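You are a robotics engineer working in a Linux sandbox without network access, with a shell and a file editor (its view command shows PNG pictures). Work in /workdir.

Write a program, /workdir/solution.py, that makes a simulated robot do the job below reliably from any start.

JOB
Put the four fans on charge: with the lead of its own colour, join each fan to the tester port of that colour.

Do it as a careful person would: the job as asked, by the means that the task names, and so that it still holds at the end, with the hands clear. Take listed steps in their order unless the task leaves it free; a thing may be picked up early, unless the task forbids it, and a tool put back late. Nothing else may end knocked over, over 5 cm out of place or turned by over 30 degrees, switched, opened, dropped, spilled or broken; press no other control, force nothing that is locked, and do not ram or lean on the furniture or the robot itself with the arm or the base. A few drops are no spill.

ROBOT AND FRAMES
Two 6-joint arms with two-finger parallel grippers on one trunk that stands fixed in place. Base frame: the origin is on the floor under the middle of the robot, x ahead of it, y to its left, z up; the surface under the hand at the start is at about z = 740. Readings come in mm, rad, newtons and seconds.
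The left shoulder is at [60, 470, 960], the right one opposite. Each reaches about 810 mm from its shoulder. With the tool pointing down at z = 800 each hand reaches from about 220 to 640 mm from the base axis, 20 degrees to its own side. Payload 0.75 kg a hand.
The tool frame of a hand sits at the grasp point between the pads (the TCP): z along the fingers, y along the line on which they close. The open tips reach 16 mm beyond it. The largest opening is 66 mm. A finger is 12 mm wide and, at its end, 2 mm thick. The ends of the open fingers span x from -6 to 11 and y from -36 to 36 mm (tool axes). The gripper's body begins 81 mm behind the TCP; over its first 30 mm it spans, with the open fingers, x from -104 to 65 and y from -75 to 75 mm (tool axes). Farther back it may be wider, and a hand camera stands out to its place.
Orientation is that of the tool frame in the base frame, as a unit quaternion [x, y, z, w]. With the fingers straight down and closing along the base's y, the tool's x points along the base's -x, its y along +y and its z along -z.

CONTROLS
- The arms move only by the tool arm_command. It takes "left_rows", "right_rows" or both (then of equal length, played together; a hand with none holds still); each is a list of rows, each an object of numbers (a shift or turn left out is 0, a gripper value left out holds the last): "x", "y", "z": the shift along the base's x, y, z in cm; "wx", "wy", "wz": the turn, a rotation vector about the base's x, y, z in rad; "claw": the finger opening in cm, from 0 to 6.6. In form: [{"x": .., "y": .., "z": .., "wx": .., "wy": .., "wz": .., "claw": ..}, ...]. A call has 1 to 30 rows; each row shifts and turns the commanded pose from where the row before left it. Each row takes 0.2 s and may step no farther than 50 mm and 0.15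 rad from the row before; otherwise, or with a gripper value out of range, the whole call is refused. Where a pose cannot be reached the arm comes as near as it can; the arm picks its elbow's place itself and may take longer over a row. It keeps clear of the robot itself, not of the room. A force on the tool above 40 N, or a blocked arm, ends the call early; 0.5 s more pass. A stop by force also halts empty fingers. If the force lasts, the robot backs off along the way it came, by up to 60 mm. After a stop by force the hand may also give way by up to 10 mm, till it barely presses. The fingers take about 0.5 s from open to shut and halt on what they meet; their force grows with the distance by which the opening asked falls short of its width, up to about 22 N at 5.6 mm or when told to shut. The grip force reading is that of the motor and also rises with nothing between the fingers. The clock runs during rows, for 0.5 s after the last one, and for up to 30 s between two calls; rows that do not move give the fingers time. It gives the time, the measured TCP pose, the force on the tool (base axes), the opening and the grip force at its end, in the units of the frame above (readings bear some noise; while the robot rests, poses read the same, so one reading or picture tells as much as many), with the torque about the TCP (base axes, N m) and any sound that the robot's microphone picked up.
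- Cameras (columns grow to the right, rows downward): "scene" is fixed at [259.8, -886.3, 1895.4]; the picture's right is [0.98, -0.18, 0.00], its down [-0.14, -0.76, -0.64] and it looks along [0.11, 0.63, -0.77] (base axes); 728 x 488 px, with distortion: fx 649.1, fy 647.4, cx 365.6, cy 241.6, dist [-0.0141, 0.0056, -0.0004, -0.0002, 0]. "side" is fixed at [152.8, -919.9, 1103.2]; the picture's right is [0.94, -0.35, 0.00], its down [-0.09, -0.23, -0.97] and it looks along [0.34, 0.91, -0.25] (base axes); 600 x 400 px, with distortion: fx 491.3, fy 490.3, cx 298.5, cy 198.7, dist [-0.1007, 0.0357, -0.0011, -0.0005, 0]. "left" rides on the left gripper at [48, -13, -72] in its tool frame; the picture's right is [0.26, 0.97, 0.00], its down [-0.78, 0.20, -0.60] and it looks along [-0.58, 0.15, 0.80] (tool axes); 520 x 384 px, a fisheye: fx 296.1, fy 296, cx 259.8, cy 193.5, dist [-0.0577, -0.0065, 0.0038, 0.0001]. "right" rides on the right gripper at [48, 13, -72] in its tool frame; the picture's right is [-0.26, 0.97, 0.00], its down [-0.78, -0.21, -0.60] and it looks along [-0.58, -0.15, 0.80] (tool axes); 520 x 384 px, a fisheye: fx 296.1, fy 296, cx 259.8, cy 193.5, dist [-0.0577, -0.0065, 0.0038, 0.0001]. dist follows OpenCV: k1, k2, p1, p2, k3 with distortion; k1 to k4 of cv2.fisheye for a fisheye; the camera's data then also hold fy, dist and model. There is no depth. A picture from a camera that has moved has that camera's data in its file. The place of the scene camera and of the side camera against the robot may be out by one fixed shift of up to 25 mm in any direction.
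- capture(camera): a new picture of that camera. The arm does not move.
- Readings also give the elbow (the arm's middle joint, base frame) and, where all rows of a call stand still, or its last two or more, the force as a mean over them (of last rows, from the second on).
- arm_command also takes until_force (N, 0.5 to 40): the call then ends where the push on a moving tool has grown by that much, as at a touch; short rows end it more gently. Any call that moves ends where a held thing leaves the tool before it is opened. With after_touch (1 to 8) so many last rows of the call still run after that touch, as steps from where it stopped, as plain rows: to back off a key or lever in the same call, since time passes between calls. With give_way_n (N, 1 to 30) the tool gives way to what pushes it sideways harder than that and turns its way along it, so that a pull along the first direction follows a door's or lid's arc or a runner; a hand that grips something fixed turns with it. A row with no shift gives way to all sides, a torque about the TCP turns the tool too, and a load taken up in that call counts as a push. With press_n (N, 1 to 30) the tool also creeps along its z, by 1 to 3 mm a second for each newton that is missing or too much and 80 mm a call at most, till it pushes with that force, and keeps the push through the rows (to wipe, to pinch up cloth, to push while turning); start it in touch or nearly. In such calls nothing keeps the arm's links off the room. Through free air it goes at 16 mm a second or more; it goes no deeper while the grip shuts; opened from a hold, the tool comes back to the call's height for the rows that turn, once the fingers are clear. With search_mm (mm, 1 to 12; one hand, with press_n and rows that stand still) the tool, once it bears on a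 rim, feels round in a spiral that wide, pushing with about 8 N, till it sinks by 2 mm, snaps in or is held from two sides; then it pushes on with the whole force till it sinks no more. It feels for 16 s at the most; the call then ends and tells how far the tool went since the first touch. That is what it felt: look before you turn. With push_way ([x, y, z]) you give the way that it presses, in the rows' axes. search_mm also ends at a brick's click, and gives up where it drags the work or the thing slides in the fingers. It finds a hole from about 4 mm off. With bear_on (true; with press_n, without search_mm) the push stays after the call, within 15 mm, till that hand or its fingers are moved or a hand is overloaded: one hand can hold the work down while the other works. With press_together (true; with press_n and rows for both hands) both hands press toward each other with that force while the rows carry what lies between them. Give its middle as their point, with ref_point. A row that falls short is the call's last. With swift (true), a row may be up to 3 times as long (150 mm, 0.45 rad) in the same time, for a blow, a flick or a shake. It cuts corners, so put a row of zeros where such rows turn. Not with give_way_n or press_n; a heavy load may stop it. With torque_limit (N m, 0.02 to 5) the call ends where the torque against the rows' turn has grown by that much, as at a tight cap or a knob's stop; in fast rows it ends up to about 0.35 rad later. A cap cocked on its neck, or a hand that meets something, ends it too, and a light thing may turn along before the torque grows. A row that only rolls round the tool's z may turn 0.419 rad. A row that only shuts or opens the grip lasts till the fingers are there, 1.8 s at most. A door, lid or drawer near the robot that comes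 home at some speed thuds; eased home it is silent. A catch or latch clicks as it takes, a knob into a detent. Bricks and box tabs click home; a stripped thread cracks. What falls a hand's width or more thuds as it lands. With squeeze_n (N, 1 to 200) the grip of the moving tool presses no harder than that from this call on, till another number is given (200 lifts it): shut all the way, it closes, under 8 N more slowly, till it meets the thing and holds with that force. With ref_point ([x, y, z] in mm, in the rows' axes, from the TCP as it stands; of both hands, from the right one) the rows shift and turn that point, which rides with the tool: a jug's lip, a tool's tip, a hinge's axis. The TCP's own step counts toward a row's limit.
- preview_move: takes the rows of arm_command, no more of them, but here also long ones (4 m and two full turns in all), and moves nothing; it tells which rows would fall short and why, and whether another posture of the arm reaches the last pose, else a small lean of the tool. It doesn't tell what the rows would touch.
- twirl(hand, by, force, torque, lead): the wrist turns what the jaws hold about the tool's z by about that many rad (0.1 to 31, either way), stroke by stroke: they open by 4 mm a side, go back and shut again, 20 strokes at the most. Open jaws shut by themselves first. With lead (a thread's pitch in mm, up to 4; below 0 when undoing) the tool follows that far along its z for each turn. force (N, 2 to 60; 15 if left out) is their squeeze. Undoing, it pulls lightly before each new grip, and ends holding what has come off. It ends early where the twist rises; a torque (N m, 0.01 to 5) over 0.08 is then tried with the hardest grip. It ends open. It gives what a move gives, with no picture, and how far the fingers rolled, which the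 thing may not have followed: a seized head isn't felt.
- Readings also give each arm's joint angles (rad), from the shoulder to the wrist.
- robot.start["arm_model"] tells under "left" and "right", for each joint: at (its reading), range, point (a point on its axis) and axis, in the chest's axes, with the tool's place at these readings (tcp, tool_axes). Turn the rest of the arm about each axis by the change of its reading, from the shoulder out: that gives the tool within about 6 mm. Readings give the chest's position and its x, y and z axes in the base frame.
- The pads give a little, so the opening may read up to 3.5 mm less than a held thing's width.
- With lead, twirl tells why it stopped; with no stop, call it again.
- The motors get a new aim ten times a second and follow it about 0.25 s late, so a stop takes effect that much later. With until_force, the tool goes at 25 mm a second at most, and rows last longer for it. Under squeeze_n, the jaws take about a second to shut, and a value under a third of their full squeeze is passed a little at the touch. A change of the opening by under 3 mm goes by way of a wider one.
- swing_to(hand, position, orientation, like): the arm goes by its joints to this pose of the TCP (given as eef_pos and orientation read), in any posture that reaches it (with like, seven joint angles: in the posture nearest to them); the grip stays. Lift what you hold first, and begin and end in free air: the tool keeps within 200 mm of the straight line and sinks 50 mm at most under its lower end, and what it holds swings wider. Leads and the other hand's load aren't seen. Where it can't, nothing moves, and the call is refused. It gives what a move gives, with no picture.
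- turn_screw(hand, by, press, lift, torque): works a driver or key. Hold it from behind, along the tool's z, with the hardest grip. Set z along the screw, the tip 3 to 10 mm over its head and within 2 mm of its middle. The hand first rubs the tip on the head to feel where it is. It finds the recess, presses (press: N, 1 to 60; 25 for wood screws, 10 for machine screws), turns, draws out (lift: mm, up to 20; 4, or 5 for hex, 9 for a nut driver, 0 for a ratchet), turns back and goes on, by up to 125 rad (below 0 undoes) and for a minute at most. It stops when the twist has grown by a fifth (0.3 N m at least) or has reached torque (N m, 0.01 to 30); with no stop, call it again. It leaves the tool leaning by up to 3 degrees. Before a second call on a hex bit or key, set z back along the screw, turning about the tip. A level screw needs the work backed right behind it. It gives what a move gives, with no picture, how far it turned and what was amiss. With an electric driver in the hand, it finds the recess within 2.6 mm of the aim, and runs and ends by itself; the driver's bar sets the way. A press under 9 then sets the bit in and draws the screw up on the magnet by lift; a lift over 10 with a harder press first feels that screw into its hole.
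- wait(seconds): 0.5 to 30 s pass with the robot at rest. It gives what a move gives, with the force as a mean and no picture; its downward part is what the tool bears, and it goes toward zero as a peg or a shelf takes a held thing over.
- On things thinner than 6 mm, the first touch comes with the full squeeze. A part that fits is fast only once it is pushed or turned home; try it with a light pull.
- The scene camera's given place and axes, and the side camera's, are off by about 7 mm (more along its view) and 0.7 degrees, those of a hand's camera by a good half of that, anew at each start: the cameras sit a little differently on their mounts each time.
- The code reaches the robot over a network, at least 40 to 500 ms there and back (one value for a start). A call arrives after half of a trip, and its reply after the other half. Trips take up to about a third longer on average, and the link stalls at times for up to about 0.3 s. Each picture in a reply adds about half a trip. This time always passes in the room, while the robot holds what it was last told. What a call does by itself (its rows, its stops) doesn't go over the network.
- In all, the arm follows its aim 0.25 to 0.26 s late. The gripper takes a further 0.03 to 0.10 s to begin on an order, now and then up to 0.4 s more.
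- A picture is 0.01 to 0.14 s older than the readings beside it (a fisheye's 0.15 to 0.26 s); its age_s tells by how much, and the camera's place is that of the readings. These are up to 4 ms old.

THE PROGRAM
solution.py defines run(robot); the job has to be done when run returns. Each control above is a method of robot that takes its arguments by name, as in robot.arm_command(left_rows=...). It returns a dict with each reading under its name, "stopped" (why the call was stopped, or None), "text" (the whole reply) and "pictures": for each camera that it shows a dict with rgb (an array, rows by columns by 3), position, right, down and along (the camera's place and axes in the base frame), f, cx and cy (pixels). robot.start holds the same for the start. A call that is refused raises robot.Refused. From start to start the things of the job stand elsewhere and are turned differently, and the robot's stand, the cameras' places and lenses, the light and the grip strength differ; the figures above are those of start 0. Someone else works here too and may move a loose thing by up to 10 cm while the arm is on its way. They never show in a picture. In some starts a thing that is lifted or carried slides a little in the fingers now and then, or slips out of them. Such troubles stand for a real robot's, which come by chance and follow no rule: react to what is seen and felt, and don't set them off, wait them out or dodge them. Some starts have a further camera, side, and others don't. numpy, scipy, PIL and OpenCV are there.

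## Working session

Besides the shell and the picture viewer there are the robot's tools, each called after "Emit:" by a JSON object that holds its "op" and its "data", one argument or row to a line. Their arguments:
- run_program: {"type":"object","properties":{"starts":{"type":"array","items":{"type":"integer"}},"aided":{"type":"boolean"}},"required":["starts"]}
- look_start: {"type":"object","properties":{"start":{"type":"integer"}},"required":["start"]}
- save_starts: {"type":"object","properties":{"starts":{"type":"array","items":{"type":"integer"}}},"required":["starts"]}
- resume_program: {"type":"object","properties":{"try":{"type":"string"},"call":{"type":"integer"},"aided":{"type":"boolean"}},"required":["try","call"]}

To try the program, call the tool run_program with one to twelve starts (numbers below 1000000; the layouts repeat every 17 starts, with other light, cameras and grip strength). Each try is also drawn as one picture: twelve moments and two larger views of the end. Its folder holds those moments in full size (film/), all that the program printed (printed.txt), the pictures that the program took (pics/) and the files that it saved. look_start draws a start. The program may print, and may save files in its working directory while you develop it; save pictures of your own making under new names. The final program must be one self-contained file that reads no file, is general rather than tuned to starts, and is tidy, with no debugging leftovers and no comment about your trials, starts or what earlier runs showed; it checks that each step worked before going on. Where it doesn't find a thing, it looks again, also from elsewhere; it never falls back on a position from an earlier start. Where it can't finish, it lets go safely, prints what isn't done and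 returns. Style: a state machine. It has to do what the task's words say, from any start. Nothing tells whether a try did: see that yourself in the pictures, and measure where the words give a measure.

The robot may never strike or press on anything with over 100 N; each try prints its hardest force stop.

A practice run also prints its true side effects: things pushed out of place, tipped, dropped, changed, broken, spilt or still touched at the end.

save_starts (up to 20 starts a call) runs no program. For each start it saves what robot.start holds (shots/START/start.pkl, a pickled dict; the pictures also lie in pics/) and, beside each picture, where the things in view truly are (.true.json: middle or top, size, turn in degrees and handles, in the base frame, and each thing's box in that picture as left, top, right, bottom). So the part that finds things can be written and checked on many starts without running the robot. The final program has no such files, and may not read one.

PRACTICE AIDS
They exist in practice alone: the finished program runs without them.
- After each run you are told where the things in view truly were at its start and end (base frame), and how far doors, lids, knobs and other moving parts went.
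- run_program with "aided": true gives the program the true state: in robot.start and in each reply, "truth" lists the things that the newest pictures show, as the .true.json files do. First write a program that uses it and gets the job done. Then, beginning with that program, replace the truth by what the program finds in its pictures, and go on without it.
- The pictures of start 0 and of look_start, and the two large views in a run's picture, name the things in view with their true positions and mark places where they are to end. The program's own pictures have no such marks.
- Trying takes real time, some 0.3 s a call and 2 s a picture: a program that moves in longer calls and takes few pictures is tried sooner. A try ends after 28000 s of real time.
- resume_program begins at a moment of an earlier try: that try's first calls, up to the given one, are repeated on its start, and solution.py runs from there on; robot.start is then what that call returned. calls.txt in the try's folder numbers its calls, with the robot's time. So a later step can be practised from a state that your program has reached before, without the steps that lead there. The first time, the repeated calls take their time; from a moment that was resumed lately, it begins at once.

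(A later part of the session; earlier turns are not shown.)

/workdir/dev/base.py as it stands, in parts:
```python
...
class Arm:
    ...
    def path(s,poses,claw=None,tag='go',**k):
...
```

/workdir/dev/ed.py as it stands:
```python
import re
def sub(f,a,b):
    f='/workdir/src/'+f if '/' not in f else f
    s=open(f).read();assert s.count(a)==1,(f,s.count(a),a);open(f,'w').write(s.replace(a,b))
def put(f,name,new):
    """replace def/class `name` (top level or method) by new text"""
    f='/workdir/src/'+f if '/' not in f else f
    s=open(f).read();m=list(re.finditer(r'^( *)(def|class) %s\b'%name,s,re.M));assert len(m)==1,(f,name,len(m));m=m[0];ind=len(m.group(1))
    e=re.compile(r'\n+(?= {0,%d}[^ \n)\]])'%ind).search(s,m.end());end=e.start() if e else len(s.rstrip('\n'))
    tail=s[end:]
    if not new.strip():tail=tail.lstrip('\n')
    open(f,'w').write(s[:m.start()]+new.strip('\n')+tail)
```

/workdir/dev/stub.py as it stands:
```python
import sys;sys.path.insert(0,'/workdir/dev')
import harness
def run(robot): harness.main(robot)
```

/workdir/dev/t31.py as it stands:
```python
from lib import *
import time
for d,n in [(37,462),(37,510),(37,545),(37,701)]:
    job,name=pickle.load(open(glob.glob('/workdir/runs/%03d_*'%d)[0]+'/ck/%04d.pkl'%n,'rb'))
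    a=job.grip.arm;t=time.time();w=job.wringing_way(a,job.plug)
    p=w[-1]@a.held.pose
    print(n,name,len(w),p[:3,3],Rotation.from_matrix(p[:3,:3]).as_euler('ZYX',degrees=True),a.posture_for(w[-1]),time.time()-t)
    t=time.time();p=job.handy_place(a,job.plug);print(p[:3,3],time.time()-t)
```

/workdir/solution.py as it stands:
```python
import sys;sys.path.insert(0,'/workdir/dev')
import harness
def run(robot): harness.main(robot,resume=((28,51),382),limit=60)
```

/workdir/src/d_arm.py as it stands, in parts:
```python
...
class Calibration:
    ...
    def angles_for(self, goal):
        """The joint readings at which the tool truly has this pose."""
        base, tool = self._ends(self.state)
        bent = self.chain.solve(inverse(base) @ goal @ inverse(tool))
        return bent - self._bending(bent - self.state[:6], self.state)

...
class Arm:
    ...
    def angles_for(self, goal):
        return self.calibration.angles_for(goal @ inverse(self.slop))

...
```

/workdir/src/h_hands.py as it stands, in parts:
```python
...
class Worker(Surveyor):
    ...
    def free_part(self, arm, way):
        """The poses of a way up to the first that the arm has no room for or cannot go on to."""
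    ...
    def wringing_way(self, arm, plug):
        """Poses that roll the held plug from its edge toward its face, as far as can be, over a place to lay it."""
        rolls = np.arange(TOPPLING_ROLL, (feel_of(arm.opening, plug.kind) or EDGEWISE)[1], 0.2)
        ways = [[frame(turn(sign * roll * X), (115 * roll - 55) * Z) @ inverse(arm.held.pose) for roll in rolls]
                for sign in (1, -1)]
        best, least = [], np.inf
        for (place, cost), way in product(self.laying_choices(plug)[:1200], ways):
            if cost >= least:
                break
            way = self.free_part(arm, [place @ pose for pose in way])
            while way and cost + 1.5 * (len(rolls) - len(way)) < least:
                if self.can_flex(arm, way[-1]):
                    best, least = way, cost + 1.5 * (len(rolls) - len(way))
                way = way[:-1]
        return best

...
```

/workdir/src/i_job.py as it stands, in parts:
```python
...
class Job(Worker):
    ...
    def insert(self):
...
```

View /workdir/v/m.png

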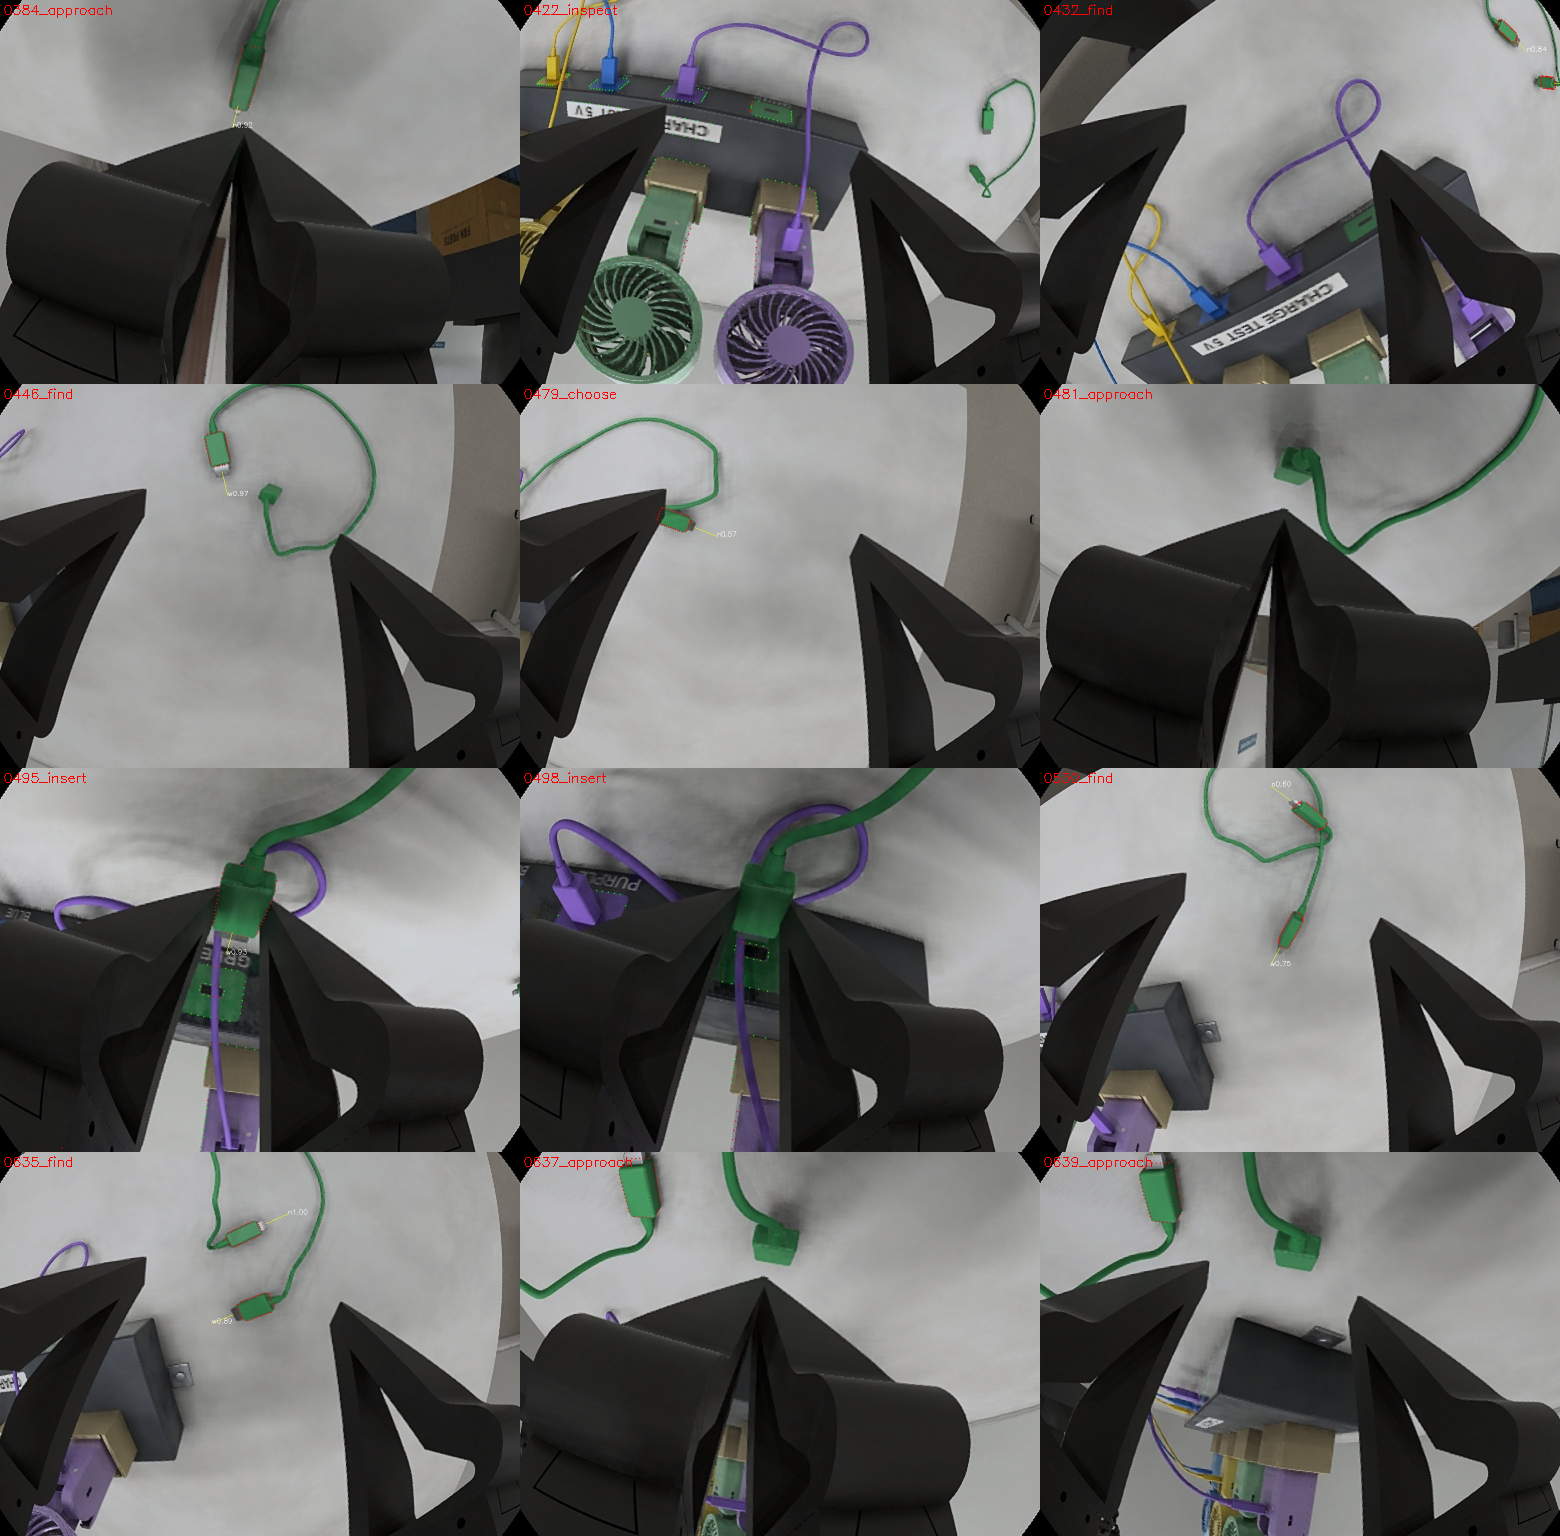

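```bash
cd /workdir && cat > /tmp/e2.py <<'E'
import sys;sys.path.insert(0,'/workdir/dev')
from ed import *
sub('h_hands.py','''            way = self.free_part(arm, [place @ pose for pose in way])
''','''            way = self.free_part(arm, [place @ pose for pose in way])
            cost += way and 2 * max(0, np.abs(arm.angles_for(way[0]) - arm.angles).max() - 1.5) or 0
''')
E
python3 /tmp/e2.py; cd dev; python3 t31.py; cd ..; cp dev/stub.py solution.py
```

```text
462 relocate 5 [-130.   425.   117.5] [135.    -0.    85.94] [-0.13  0.88  1.59  0.46  2.1   1.94] 1.4421517848968506
[-105.    446.58   17.5 ] 0.08513617515563965
510 relocate 5 [-180.   450.   117.5] [90.    0.   85.94] [ 0.19  0.83  1.7  -0.13  2.09  1.59] 0.16685271263122559
[-155.    399.15   17.63] 0.0862278938293457
545 relocate 5 [-180.   475.   117.5] [90.   -0.   85.94] [ 0.11  0.82  1.72 -0.18  2.08  1.56] 0.1865227222442627
[-155.    474.39   17.51] 0.08787655830383301
701 relocate 4 [-130.   425.    94.5] [90.   -0.   74.48] [ 0.36  0.88  1.53 -0.33  2.04  1.58] 7.872363567352295
[-155.    300.9    17.95] 0.08823990821838379
```

Emit:
{"op": "run_program", "data": {
  "starts": [73,74,76,77,78,79,80,81]
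}}

```text
start 73: the program ran to its end; ended at 503 s after 302 calls; force stops 0; side effects: none; picture: runs/042_start73/film.png
truly, at the start (base frame, mm): purple lead middle [292.0, 326.0, 742.0]; purple wide plug middle [413.0, 336.0, 744.0], turned -96.0 degrees; purple narrow plug middle [406.0, 288.0, 744.0], turned -96.0 degrees; green lead middle [282.0, 140.0, 742.0]; green wide plug middle [400.0, 170.0, 744.0], turned -87.0 degrees; green narrow plug middle [401.0, 122.0, 744.0], turned -87.0 degrees; yellow lead middle [498.0, -244.0, 743.0]; yellow wide plug middle [621.0, -225.0, 744.0], turned -116.0 degrees; yellow narrow plug middle [599.0, -268.0, 744.0], turned -116.0 degrees; blue lead middle [436.0, -422.0, 742.0]; blue wide plug middle [537.0, -354.0, 744.0], turned -67.0 degrees; blue narrow plug middle [554.0, -398.0, 744.0], turned -67.0 degrees; hand fan middle [555.0, -159.0, 898.0], turned -90.0 degrees; hand fan middle [555.0, -53.0, 898.0], turned -90.0 degrees; hand fan middle [555.0, 53.0, 898.0], turned -90.0 degrees; hand fan middle [555.0, 159.0, 898.0], turned -90.0 degrees
truly, at the end (base frame, mm): purple lead middle [404.0, 138.0, 795.0]; purple wide plug middle [447.0, 42.0, 771.0], turned -90.0 degrees; purple narrow plug middle [512.0, 159.0, 871.0], turned -90.0 degrees; green lead middle [400.0, 51.0, 805.0]; green wide plug middle [447.0, 125.0, 770.0], turned -90.0 degrees; green narrow plug middle [511.0, 53.0, 871.0], turned 91.0 degrees; yellow lead middle [388.0, -111.0, 835.0]; yellow wide plug middle [448.0, -125.0, 771.0], turned -90.0 degrees; yellow narrow plug middle [511.0, -53.0, 871.0], turned -90.0 degrees; blue lead middle [383.0, -126.0, 786.0]; blue wide plug middle [447.0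, -42.0, 771.0], turned -90.0 degrees; blue narrow plug middle [512.0, -159.0, 871.0], turned -90.0 degrees; hand fan middle [555.0, 159.0, 898.0], turned -90.0 degrees; hand fan middle [555.0, -159.0, 898.0], turned -90.0 degrees; hand fan middle [555.0, 53.0, 898.0], turned -90.0 degrees
seated 8 t=503 sb=2.5

start 74: the program ran to its end; ended at 2083 s after 1055 calls; force stops 6, the hardest at 44 N; side effects: none; picture: runs/042_start74/film.png
truly, at the start (base frame, mm): purple lead middle [404.0, 399.0, 742.0]; purple wide plug middle [511.0, 414.0, 744.0], turned -72.0 degrees; purple narrow plug middle [525.0, 368.0, 744.0], turned -72.0 degrees; green lead middle [296.0, 319.0, 742.0]; green wide plug middle [407.0, 370.0, 744.0], turned -77.0 degrees; green narrow plug middle [417.0, 323.0, 744.0], turned -77.0 degrees; yellow lead middle [272.0, -277.0, 742.0]; yellow wide plug middle [370.0, -205.0, 744.0], turned -64.0 degrees; yellow narrow plug middle [389.0, -249.0, 744.0], turned -65.0 degrees; blue lead middle [334.0, -341.0, 742.0]; blue wide plug middle [453.0, -317.0, 744.0], turned -90.0 degrees; blue narrow plug middle [452.0, -365.0, 744.0], turned -90.0 degrees; hand fan middle [455.0, 209.0, 898.0], turned -90.0 degrees; hand fan middle [455.0, -109.0, 898.0], turned -90.0 degrees; hand fan middle [455.0, 103.0, 898.0], turned -90.0 degrees; hand fan middle [455.0, -3.0, 898.0], turned -90.0 degrees
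truly, at the end (base frame, mm): purple lead middle [306.0, 186.0, 784.0]; purple wide plug middle [346.0, 92.0, 771.0], turned -90.0 degrees; purple narrow plug middle [411.0, 208.0, 870.0], turned -89.0 degrees; green lead middle [300.0, 107.0, 801.0]; green wide plug middle [347.0, 175.0, 771.0], turned -90.0 degrees; green narrow plug middle [412.0, 103.0, 870.0], turned 90.0 degrees; yellow lead middle [280.0, -353.0, 743.0]; yellow wide plug middle [323.0, -245.0, 746.0], turned 157.0 degrees; yellow narrow plug middle [348.0, -259.0, 745.0], turned 144.0 degrees; blue lead middle [245.0, -270.0, 744.0]; blue wide plug middle [329.0, -343.0, 746.0], turned -149.0 degrees; blue narrow plug middle [360.0, -277.0, 746.0], turned -86.0 degrees; hand fan middle [455.0, -109.0, 898.0], turned -90.0 degrees; hand fan middle [455.0, 209.0, 898.0], turned -90.0 degrees; hand fan middle [455.0, -3.0, 898.0], turned -90.0 degrees; hand fan middle [455.0, 103.0, 898.0], turned -90.0 degrees
seated 4 t=2083 sb=53.7

start 76: the program ran to its end; ended at 454 s after 278 calls; force stops 0; side effects: none; picture: runs/042_start76/film.png
truly, at the start (base frame, mm): purple lead middle [466.0, 322.0, 742.0]; purple wide plug middle [561.0, 398.0, 744.0], turned -63.0 degrees; purple narrow plug middle [582.0, 355.0, 744.0], turned -63.0 degrees; green lead middle [317.0, 244.0, 742.0]; green wide plug middle [431.0, 202.0, 744.0], turned -122.0 degrees; green narrow plug middle [405.0, 162.0, 744.0], turned -122.0 degrees; yellow lead middle [474.0, -289.0, 742.0]; yellow wide plug middle [596.0, -286.0, 744.0], turned -100.0 degrees; yellow narrow plug middle [587.0, -333.0, 744.0], turned -100.0 degrees; blue lead middle [341.0, -375.0, 742.0]; blue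 wide plug middle [461.0, -394.0, 744.0], turned -110.0 degrees; blue narrow plug middle [443.0, -439.0, 744.0], turned -110.0 degrees; hand fan middle [555.0, -159.0, 898.0], turned -90.0 degrees; hand fan middle [555.0, -53.0, 898.0], turned -90.0 degrees; hand fan middle [555.0, 159.0, 898.0], turned -90.0 degrees; hand fan middle [555.0, 53.0, 898.0], turned -90.0 degrees
truly, at the end (base frame, mm): purple lead middle [397.0, 140.0, 786.0]; purple wide plug middle [447.0, 42.0, 771.0], turned -90.0 degrees; purple narrow plug middle [511.0, 159.0, 869.0], turned 90.0 degrees; green lead middle [388.0, 97.0, 794.0]; green wide plug middle [447.0, 125.0, 771.0], turned -90.0 degrees; green narrow plug middle [511.0, 53.0, 870.0], turned -90.0 degrees; yellow lead middle [377.0, -64.0, 811.0]; yellow wide plug middle [448.0, -125.0, 771.0], turned -90.0 degrees; yellow narrow plug middle [511.0, -53.0, 872.0], turned -90.0 degrees; blue lead middle [383.0, -135.0, 792.0]; blue wide plug middle [448.0, -42.0, 771.0], turned -90.0 degrees; blue narrow plug middle [511.0, -159.0, 870.0], turned -90.0 degrees; hand fan middle [555.0, -159.0, 898.0], turned -90.0 degrees; hand fan middle [555.0, 159.0, 898.0], turned -90.0 degrees
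seated 8 t=454 sb=0.5

start 77: the program ran to its end; ended at 669 s after 381 calls; force stops 1, the hardest at 40 N; side effects: none; picture: runs/042_start77/film.png
truly, at the start (base frame, mm): purple lead middle [450.0, 517.0, 742.0]; purple wide plug middle [571.0, 512.0, 744.0], turned -104.0 degrees; purple narrow plug middle [559.0, 465.0, 744.0], turned -104.0 degrees; green lead middle [288.0, 271.0, 742.0]; green wide plug middle [410.0, 274.0, 744.0], turned -100.0 degrees; green narrow plug middle [400.0, 227.0, 744.0], turned -100.0 degrees; yellow lead middle [359.0, -206.0, 742.0]; yellow wide plug middle [467.0, -151.0, 744.0], turned -74.0 degrees; yellow narrow plug middle [479.0, -197.0, 744.0], turned -74.0 degrees; blue lead middle [304.0, -387.0, 742.0]; blue wide plug middle [385.0, -296.0, 744.0], turned -53.0 degrees; blue narrow plug middle [413.0, -335.0, 744.0], turned -53.0 degrees; hand fan middle [555.0, -59.0, 898.0], turned -90.0 degrees; hand fan middle [555.0, 47.0, 898.0], turned -90.0 degrees; hand fan middle [555.0, 259.0, 898.0], turned -90.0 degrees; hand fan middle [555.0, 153.0, 898.0], turned -90.0 degrees
truly, at the end (base frame, mm): purple lead middle [393.0, 243.0, 794.0]; purple wide plug middle [448.0, 142.0, 771.0], turned -90.0 degrees; purple narrow plug middle [512.0, 259.0, 870.0], turned 90.0 degrees; green lead middle [388.0, 197.0, 799.0]; green wide plug middle [448.0, 225.0, 771.0], turned -90.0 degrees; green narrow plug middle [512.0, 153.0, 871.0], turned -90.0 degrees; yellow lead middle [379.0, 41.0, 812.0]; yellow wide plug middle [447.0, -25.0, 771.0], turned -91.0 degrees; yellow narrow plug middle [512.0, 47.0, 871.0], turned -90.0 degrees; blue lead middle [385.0, -37.0,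 791.0]; blue wide plug middle [448.0, 58.0, 771.0], turned -90.0 degrees; blue narrow plug middle [511.0, -59.0, 870.0], turned -90.0 degrees; hand fan middle [555.0, 259.0, 898.0], turned -90.0 degrees; hand fan middle [555.0, 153.0, 898.0], turned -90.0 degrees; hand fan middle [555.0, -59.0, 898.0], turned -90.0 degrees
seated 8 t=669 sb=4.7

start 78: the program ran to its end; ended at 429 s after 276 calls; force stops 0; side effects: none; picture: runs/042_start78/film.png
truly, at the start (base frame, mm): purple lead middle [421.0, 393.0, 742.0]; purple wide plug middle [533.0, 441.0, 744.0], turned -78.0 degrees; purple narrow plug middle [542.0, 394.0, 744.0], turned -78.0 degrees; green lead middle [274.0, 260.0, 742.0]; green wide plug middle [394.0, 282.0, 744.0], turned -91.0 degrees; green narrow plug middle [392.0, 234.0, 744.0], turned -91.0 degrees; yellow lead middle [485.0, -332.0, 742.0]; yellow wide plug middle [589.0, -269.0, 744.0], turned -70.0 degrees; yellow narrow plug middle [604.0, -314.0, 744.0], turned -70.0 degrees; blue lead middle [371.0, -432.0, 742.0]; blue wide plug middle [482.0, -383.0, 744.0], turned -77.0 degrees; blue narrow plug middle [492.0, -430.0, 744.0], turned -77.0 degrees; hand fan middle [555.0, 159.0, 898.0], turned -90.0 degrees; hand fan middle [555.0, 53.0, 898.0], turned -90.0 degrees; hand fan middle [555.0, -159.0, 898.0], turned -90.0 degrees; hand fan middle [555.0, -53.0, 898.0], turned -90.0 degrees
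truly, at the end (base frame, mm): purple lead middle [389.0, 111.0, 826.0]; purple wide plug middle [447.0, 42.0, 771.0], turned -90.0 degrees; purple narrow plug middle [511.0, 160.0, 872.0], turned 90.0 degrees; green lead middle [381.0, 88.0, 837.0]; green wide plug middle [446.0, 125.0, 770.0], turned -89.0 degrees; green narrow plug middle [511.0, 54.0, 871.0], turned -91.0 degrees; yellow lead middle [382.0, -58.0, 801.0]; yellow wide plug middle [448.0, -125.0, 771.0], turned -90.0 degrees; yellow narrow plug middle [511.0, -53.0, 869.0], turned -90.0 degrees; blue lead middle [385.0, -136.0, 789.0]; blue wide plug middle [447.0, -42.0, 771.0], turned -90.0 degrees; blue narrow plug middle [512.0, -159.0, 871.0], turned -90.0 degrees; hand fan middle [555.0, -159.0, 898.0], turned -90.0 degrees; hand fan middle [555.0, 159.0, 898.0], turned -90.0 degrees
seated 8 t=429 sb=1.0

start 79: the program ran to its end; ended at 2239 s after 1079 calls; force stops 10, the hardest at 60 N; side effects: none; picture: runs/042_start79/film.png
truly, at the start (base frame, mm): purple lead middle [402.0, 539.0, 742.0]; purple wide plug middle [522.0, 521.0, 744.0], turned -110.0 degrees; purple narrow plug middle [505.0, 476.0, 744.0], turned -110.0 degrees; green lead middle [279.0, 266.0, 742.0]; green wide plug middle [400.0, 281.0, 744.0], turned -94.0 degrees; green narrow plug middle [395.0, 234.0, 744.0], turned -94.0 degrees; yellow lead middle [284.0, -131.0, 742.0]; yellow wide plug middle [390.0, -71.0, 744.0], turned -72.0 degrees; yellow narrow plug middle [404.0, -117.0, 744.0], turned -72.0 degrees; blue lead middle [448.0, -269.0, 742.0]; blue wide plug middle [557.0, -217.0, 744.0], turned -76.0 degrees; blue narrow plug middle [568.0, -264.0, 744.0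], turned -76.0 degrees; hand fan middle [555.0, -59.0, 898.0], turned -90.0 degrees; hand fan middle [555.0, 259.0, 898.0], turned -90.0 degrees; hand fan middle [555.0, 47.0, 898.0], turned -90.0 degrees; hand fan middle [555.0, 153.0, 898.0], turned -90.0 degrees
truly, at the end (base frame, mm): purple lead middle [427.0, 237.0, 778.0]; purple wide plug middle [447.0, 142.0, 771.0], turned -90.0 degrees; purple narrow plug middle [511.0, 259.0, 872.0], turned -90.0 degrees; green lead middle [435.0, 245.0, 798.0]; green wide plug middle [447.0, 226.0, 771.0], turned -93.0 degrees; green narrow plug middle [511.0, 153.0, 870.0], turned 90.0 degrees; yellow lead middle [413.0, 48.0, 780.0]; yellow wide plug middle [447.0, -25.0, 771.0], turned -90.0 degrees; yellow narrow plug middle [511.0, 47.0, 870.0], turned -90.0 degrees; blue lead middle [396.0, -36.0, 789.0]; blue wide plug middle [447.0, 58.0, 771.0], turned -90.0 degrees; blue narrow plug middle [511.0, -60.0, 869.0], turned -89.0 degrees; hand fan middle [555.0, 259.0, 898.0], turned -90.0 degrees; hand fan middle [555.0, 153.0, 898.0], turned -90.0 degrees
seated 8 t=2239 sb=9.0

start 80: the program ran to its end; ended at 591 s after 288 calls; force stops 0; side effects: none; picture: runs/042_start80/film.png
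truly, at the start (base frame, mm): purple lead middle [398.0, 450.0, 742.0]; purple wide plug middle [508.0, 503.0, 744.0], turned -76.0 degrees; purple narrow plug middle [518.0, 456.0, 744.0], turned -76.0 degrees; green lead middle [301.0, 391.0, 742.0]; green wide plug middle [422.0, 373.0, 744.0], turned -110.0 degrees; green narrow plug middle [404.0, 328.0, 744.0], turned -110.0 degrees; yellow lead middle [358.0, -215.0, 742.0]; yellow wide plug middle [452.0, -139.0, 744.0], turned -62.0 degrees; yellow narrow plug middle [474.0, -182.0, 744.0], turned -62.0 degrees; blue lead middle [507.0, -263.0, 742.0]; blue wide plug middle [612.0, -201.0, 744.0], turned -70.0 degrees; blue narrow plug middle [627.0, -246.0, 744.0], turned -70.0 degrees; hand fan middle [555.0, -59.0, 898.0], turned -90.0 degrees; hand fan middle [555.0, 47.0, 898.0], turned -90.0 degrees; hand fan middle [555.0, 259.0, 898.0], turned -90.0 degrees; hand fan middle [555.0, 153.0, 898.0], turned -90.0 degrees
truly, at the end (base frame, mm): purple lead middle [401.0, 234.0, 796.0]; purple wide plug middle [447.0, 142.0, 771.0], turned -90.0 degrees; purple narrow plug middle [511.0, 259.0, 871.0], turned -90.0 degrees; green lead middle [391.0, 150.0, 812.0]; green wide plug middle [447.0, 225.0, 771.0], turned -89.0 degrees; green narrow plug middle [511.0, 153.0, 871.0], turned -89.0 degrees; yellow lead middle [382.0, 44.0, 806.0]; yellow wide plug middle [447.0, -25.0, 771.0], turned -90.0 degrees; yellow narrow plug middle [512.0, 47.0, 870.0], turned -90.0 degrees; blue lead middle [387.0, -40.0, 790.0]; blue wide plug middle [447.0, 58.0, 771.0], turned -90.0 degrees; blue narrow plug middle [512.0, -59.0, 871.0], turned -90.0 degrees; hand fan middle [555.0, 259.0, 898.0], turned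 -90.0 degrees; hand fan middle [555.0, 153.0, 898.0], turned -90.0 degrees; hand fan middle [555.0, -59.0, 898.0], turned -90.0 degrees
seated 8 t=591 sb=1.0

start 81: the program ran to its end; ended at 535 s after 300 calls; force stops 0; side effects: none; picture: runs/042_start81/film.png
truly, at the start (base frame, mm): purple lead middle [465.0, 351.0, 742.0]; purple wide plug middle [554.0, 434.0, 744.0], turned -58.0 degrees; purple narrow plug middle [578.0, 393.0, 744.0], turned -58.0 degrees; green lead middle [510.0, 261.0, 742.0]; green wide plug middle [620.0, 284.0, 744.0], turned -74.0 degrees; green narrow plug middle [632.0, 238.0, 744.0], turned -74.0 degrees; yellow lead middle [435.0, -242.0, 742.0]; yellow wide plug middle [553.0, -280.0, 744.0], turned -129.0 degrees; yellow narrow plug middle [522.0, -317.0, 744.0], turned -129.0 degrees; blue lead middle [343.0, -348.0, 742.0]; blue wide plug middle [452.0, -403.0, 744.0], turned -128.0 degrees; blue narrow plug middle [421.0, -440.0, 744.0], turned -128.0 degrees; hand fan middle [555.0, -159.0, 898.0], turned -90.0 degrees; hand fan middle [555.0, 159.0, 898.0], turned -90.0 degrees; hand fan middle [555.0, -53.0, 898.0], turned -90.0 degrees; hand fan middle [555.0, 53.0, 898.0], turned -90.0 degrees
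truly, at the end (base frame, mm): purple lead middle [407.0, 116.0, 793.0]; purple wide plug middle [447.0, 42.0, 771.0], turned -90.0 degrees; purple narrow plug middle [512.0, 159.0, 871.0], turned -90.0 degrees; green lead middle [424.0, 114.0, 792.0]; green wide plug middle [447.0, 125.0, 771.0], turned -90.0 degrees; green narrow plug middle [511.0, 53.0, 871.0], turned -89.0 degrees; yellow lead middle [372.0, -88.0, 815.0]; yellow wide plug middle [447.0, -125.0, 770.0], turned -90.0 degrees; yellow narrow plug middle [512.0, -53.0, 871.0], turned -90.0 degrees; blue lead middle [382.0, -133.0, 793.0]; blue wide plug middle [447.0, -42.0, 771.0], turned -90.0 degrees; blue narrow plug middle [512.0, -159.0, 871.0], turned -90.0 degrees; hand fan middle [555.0, 159.0, 898.0], turned -90.0 degrees; hand fan middle [555.0, -159.0, 898.0], turned -90.0 degrees; hand fan middle [555.0, 53.0, 898.0], turned -90.0 degrees
seated 8 t=535 sb=1.0
```

```bash
cd /workdir && bash dev/brief.sh 042_start74 0 520 | cut -c1-420
```

```text
#### 042_start74
......
41 gw(0.0) A41[gw 45,320,5 y12]. pick43[45,320,4 y13 s1.00 del l] g14.9 !56:reach goFAIL[-85, 125, 26] relocate56 handy[45,425 y45] gomiss[3, -6, 10]
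62 gw(1.5). A64[gw 47,428,5 y41]. pick66[48,429,3 y41 s1.00 del l] !71:STOP g15.0 gomiss[-4, 5, -6] draw_out IN
92 pw(0.0) A92[pw 149,363,4 y19]. pick95[153,372,3 y-7 s1.00 del l] g15.1 !104:reach goFAIL[-86, 42, 26] relocate104 handy[70,375 y0] gomiss[4, 5, 11]
111 pw(1.5) gomiss[0, 3, 8]. A113[pw 69,370,5 y18]. pick115[70,370,4 y17 s0.92 del l] !120:STOP g14.9 gomiss[-6, -6, -9] IN
139 yw(0.0) A139[yw 7,-256,3 y25]. pick142[10,-254,4 y25 s1.00 del r] !147:STOP g15.1 !151:reach goFAIL[-82, -125, 26] relocate151 handy[-55,-275 y90] gomiss[3, -1, 9]
158 yw(1.5). A160[yw -53,-273,3 y86]. pick162[-52,-270,4 y86 s0.89 del r] !167:STOP g14.7 !172:reach goFAIL[-83, -125, 26] relocate172 handy[-80,-300 y135] gomiss[6, 6, 16] !176:STOP
179 yw(3.0). A181[yw -73,-302,8 y127 p0 r88].. shows:ywT pick186[-73,-302,8 y127 p0 r88 s0.77 del r] g7.9 A195[yw -73,-300,8 y126 p1 r89] !198:reach goFAIL[-70, -306, 40]
198 yw(4.2). A201[yw -72,-301,8 y122 p-1 r88]. !205:reach goFAIL[-68, -304, 38]
205 yw(5.2) A205[yw -71,-299,8 y122 p1 r89] !206:reach goFAIL[-68, -304, 38]
206 yw(6.2) A206[yw -71,-299,8 y122 p1 r89] !207:reach goFAIL[-68, -304, 38]
207 yw(7.2) A207[yw -71,-299,8 y122 p1 r89] !208:reach goFAIL[-68, -304, 38]
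208 bw(0.0) A208[bw 94,-367,5 y0] gomiss[1, 4, 7]. pick212[92,-366,5 y-4 s1.00 del r] blind gFAIL0.0
221 bw(1.0). A223[bw 96,-354,5 y1]. pick225[98,-354,6 y1 s1.00 del r] g14.8 !233:reach goFAIL[-88, -42, 26] relocate233 handy[45,-350 y0] gomiss[5, 1, 10]
239 bw(2.5). A241[bw 46,-346,4 y-24]. free243[47,-346,11 y-23 p16 r-6 s0.78 fre r] drag[140, -346]
247 bw(3.0).. A251[bw 52,-342,4 y-28]. free253[52,-344,9 y-24 p18 r-8 s0.86 fre r] drag[144, -343]
257 bw(3.5).. A261[bw 56,-340,3 y-24]. free263[56,-340,8 y-22 p13 r-1 s0.89 fre r] drag[151, -339]
267 bw(4.0). A269[bw 91,-335,6 y-13]. pick271[93,-336,9 y-13 s0.92 del r] g14.9 !279:reach goFAIL[-83, -42, 26] relocate279 handy[45,-425 y-45] gomiss[9, -1, 15]
285 bw(5.5) gomiss[8, -5, 10]. gomiss[8, -4, 12]. A289[bw 33,-415,4 y-45] gomiss[9, -2, 14]. pick291[35,-416,7 y-44 s0.92 del r] g15.0 !299:reach goFAIL[-85, -42, 26] relocate299 handy[-5,-475 y-68] gomiss[6, 1, 18]
305 bw(7.0) gomiss[8, -5, 1].. A309[bw -7,-473,4 y-65] gomiss[3, 4, 7]. pick311[-5,-476,7 y-65 s0.92 del r] g14.9 gomiss[0, -4, -19] MISS !337:reach !339:reach !341:reach !342:reach !344:reach !347:reach !349:reach !352:reach relocate352 handy[-5,-400 y-45] gomiss[33, -11, 17] !355:STOP
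358 yw(8.2) A358[yw -38,-288,3 y63] gomiss[-12, -14, -38].. free363[-38,-293,3 y68 s0.75 fre r] drag[-11, -356]
367 yw(8.7) gomiss[4, -17, -38]. A369[yw -40,-294,3 y68] gomiss[-9, -14, -39].. free374[-39,-294,3 y68 s0.75 fre r] drag[-16, -317]
378 yw(9.2) gomiss[4, -14, -33]. A380[yw -40,-294,4 y68] gomiss[-3, -11, -34].. free385[-39,-293,3 y68 s0.97 fre r] drag[-16, -317]
389 yw(9.7) gomiss[7, -12, -32]. A391[yw -39,-294,4 y68] gomiss[-9, -13, -40].. free396[-39,-293,2 y68 s0.75 fre r] drag[-16, -318]
400 yw(10.2) gomiss[5, -12, -29]. A402[yw -13,-299,3 y52] gomiss[-9, -13, -41].. A407[yw -39,-293,4 y69] gomiss[-8, -12, -30].. free412[-39,-294,4 y68 s0.97 fre r] drag[-15, -318]
416 yw(11.2) gomiss[2, -15, -37]. A418[yw -15,-301,8 y57 p-25 r92] gomiss[-24, -13, -43].. shows:ywT pick423[-15,-301,8 y57 p-25 r92 s0.80 del r] !426:reach NOSTRADDLE !429:reach
429 bw(8.5) A429[bw -2,-320,4 y0] !430:reach goFAIL[-8, -320, 37]
430 bw(9.5) A430[bw -2,-320,4 y0] !431:reach goFAIL[-8, -320, 37]
431 bw(10.5) A431[bw -2,-320,4 y0] !432:reach goFAIL[-8, -320, 37]
432 bw(11.5) A432[bw -2,-320,4 y0] !433:reach goFAIL[-8, -320, 37] !434:reach goFAIL[-81, -341, 131] !435:reach goFAIL[-67, -495, 290] !436:reach goFAIL[-67, -495, 290] !437:STOP goFAIL[-67, -495, 290] gomiss[13, -13, -33]. gomiss[2, -10, -38].
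444 bn(0.0) A444[bn -2,-327,4 y4] gomiss[-8, -3, -35].. free449[1,-327,3 y4 s1.00 fre r] drag[68, -403] gomiss[-1, -9, -42].
455 bn(0.5) A455[bn -1,-326,4 y3] gomiss[-7, -1, -24].. free460[0,-327,4 y4 s0.97 fre r] drag[67, -400] gomiss[-1, -9, -43].
466 bn(1.0) A466[bn -1,-326,4 y3] gomiss[-7, -1, -21].. free471[0,-327,4 y4 s0.97 fre r] drag[68, -400] gomiss[0, -9, -43].
477 bn(1.5) A477[bn -2,-326,4 y3] gomiss[-8, 0, -24].. free482[0,-327,4 y4 s1.00 fre r] drag[68, -403] gomiss[-2, -9, -44].
488 bn(2.0) A488[bn -1,-326,4 y3] gomiss[-7, -1, -22].. free493[1,-327,4 y4 s0.97 fre r] drag[67, -403] gomiss[0, -10, -42].
499 bn(2.5) A499[bn -2,-326,4 y3] gomiss[-4, 0, -23].. free504[1,-327,4 y4 s1.00 fre r] drag[67, -401] gomiss[-1, -10, -44].
510 bn(3.0) A510[bn -2,-326,4 y3] gomiss[-8, -3, -21].. free515[0,-327,5 y4 s0.97 fre r] drag[68, -401] gomiss[0, -8, -41].
Not done: the wide plug of the yellow lead is not in its socket.
Not done: the wide plug of the blue lead is not in its socket.
Not done: the narrow plug of the blue lead is not in its socket.
Not done: the narrow plug of the yellow lead is not in its socket.
END seated 4 calls 1055 t 2082.7 {('green', 'wide'): 1.5, ('purple', 'wide'): 1.5, ('yellow', 'wide'): 12.2, ('blue', 'wide'): 12.5, ('blue', 'narrow'): 12.0, ('yellow', 'narrow'): 13.0, ('purple', 'n
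```

```bash
cd /workdir && bash dev/brief.sh 042_start73 | cut -c1-400;  bash dev/brief.sh 042_start77 | cut -c1-400
```

```text
#### 042_start73
.....
39 gw(0.0) A39[gw -62,172,3 y3]. pick41[-63,170,4 y3 s0.86 del l] g15.1 draw_out IN
66 pw(0.0) A66[pw -50,336,6 y-7]. free69[-46,338,3 y-5 s0.78 fre l] drag[-90, 416]
73 pw(0.5).. A77[pw -60,389,4 y14]. pick79[-59,389,3 y14 s0.94 del l] g15.0 IN
102 yw(0.0) A102[yw 162,-223,4 y-28]. pick105[158,-224,3 y-26 s0.91 rel r] blind gFAIL0.0@12
114 yw(1.0). A116[yw 166,-215,4 y-18]. pick118[164,-215,3 y-16 s0.92 rel r] blind g15.0@11 relocate125 handy[145,-350 y-45]
131 yw(1.5). A133[yw 148,-351,3 y-44]. pick135[148,-353,4 y-45 s0.89 del r] g14.8 IN
158 bw(0.0) A158[bw 96,-396,4 y20 p2 r19]. A160[bw 80,-351,4 y22]. pick162[80,-351,3 y23 s1.00 del r] g15.0 IN..
192 bn(0.0) A192[bn 22,-329,5 y-44]. pick194[22,-331,4 y-44 s0.97 del r] g11.7 IN
219 yn(0.0) A219[yn 3,-295,4 y-35]. pick221[4,-296,3 y-35 s1.00 del r] g12.0 IN
244 pn(0.0) A244[pn -41,288,5 y63]. pick247[-39,289,3 y63 s1.00 del l] g12.0 IN
271 gn(0.0) A271[gn -91,417,5 y69]. pick273[-92,417,3 y69 s0.91 del l] g11.9 IN inspect296 shows:gwT shows:pwT shows:ywT shows:bwT finish301
END seated 8 calls 302 t 503.2 {('purple', 'wide'): 0.5, ('yellow', 'wide'): 1.5, ('blue', 'wide'): 0.5}
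#### 042_start77
goFAIL[-100, -60, 150]....
37 gw(0.0) A37[gw -53,176,5 y-10]. pick40[-51,174,4 y-10 s1.00 del l] !45:STOP g15.2 draw_out IN
66 pw(0.0) A66[pw 97,366,4 y-14]. A68[pw 112,412,4 y-15]. pick70[111,411,5 y-14 s1.00 del l] g14.8 IN
94 yw(0.0) A94[yw 5,-251,4 y16]. pick97[8,-250,3 y16 s0.97 del r] g15.1 IN
120 bw(0.0) A120[bw -77,-396,6 y37]. pick122[-76,-395,4 y37 s1.00 rel r] g14.8 relocate129 handy[-130,-75 y45]
135 bw(0.5). A138[bw -130,-74,4 y62]. pick140[-129,-76,3 y62 s1.00 del l] g14.7 IN.....
181 bn(0.0) A181[bn -81,-350,4 y-63]. pick184[-81,-351,3 y-62 s0.91 del r] g12.0 IN
208 yn(0.0) A208[yn 12,-286,4 y-34]. pick211[4,-280,4 y-32 s0.96 rel r] g11.7 relocate218 handy[-105,-200 y-68].
226 yn(0.5) A226[yn -103,-203,4 y-60] gomiss[-4, -4, 6]. pick229[-106,-201,7 y-60 p1 r13 s0.88 del l] g13.3 A238[yn -104,-204,5 y-60 p0 r16]. pick240[-104,-206,4 y-61 s0.92 del l] gFAIL0.0@27.
257 yn(1.7) A257[yn -75,-196,4 y-50]. pick261[-78,-198,14 y-51 s0.97 del l] blind gFAIL1.5@-27.
273 yn(2.7) A273[yn -96,-203,3 y-53]. free275[-96,-204,4 y-53 s0.92 fre r] drag[-96, -290].
281 yn(3.2) A281[yn -93,-286,4 y-63]. pick283[-94,-287,3 y-63 s1.00 rel r] g11.9 relocate290 handy[-130,-225 y-68].
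298 yn(3.7) A298[yn -126,-224,3 y-65]. pick301[-127,-226,3 y-67 s0.94 del l] g11.8 IN
325 pn(0.0) A325[pn 56,325,4 y38]. pick327[57,325,3 y40 s1.00 del l] g12.0 IN
350 gn(0.0) A350[gn -119,492,4 y79]. pick352[-119,488,4 y79 s1.00 del l] g11.8 IN inspect375 shows:gwT shows:pwT shows:ywT shows:bwT finish380
END seated 8 calls 381 t 668.7 {('purple', 'wide'): 0.5, ('blue', 'wide'): 0.5, ('yellow', 'narrow'): 3.7}
```

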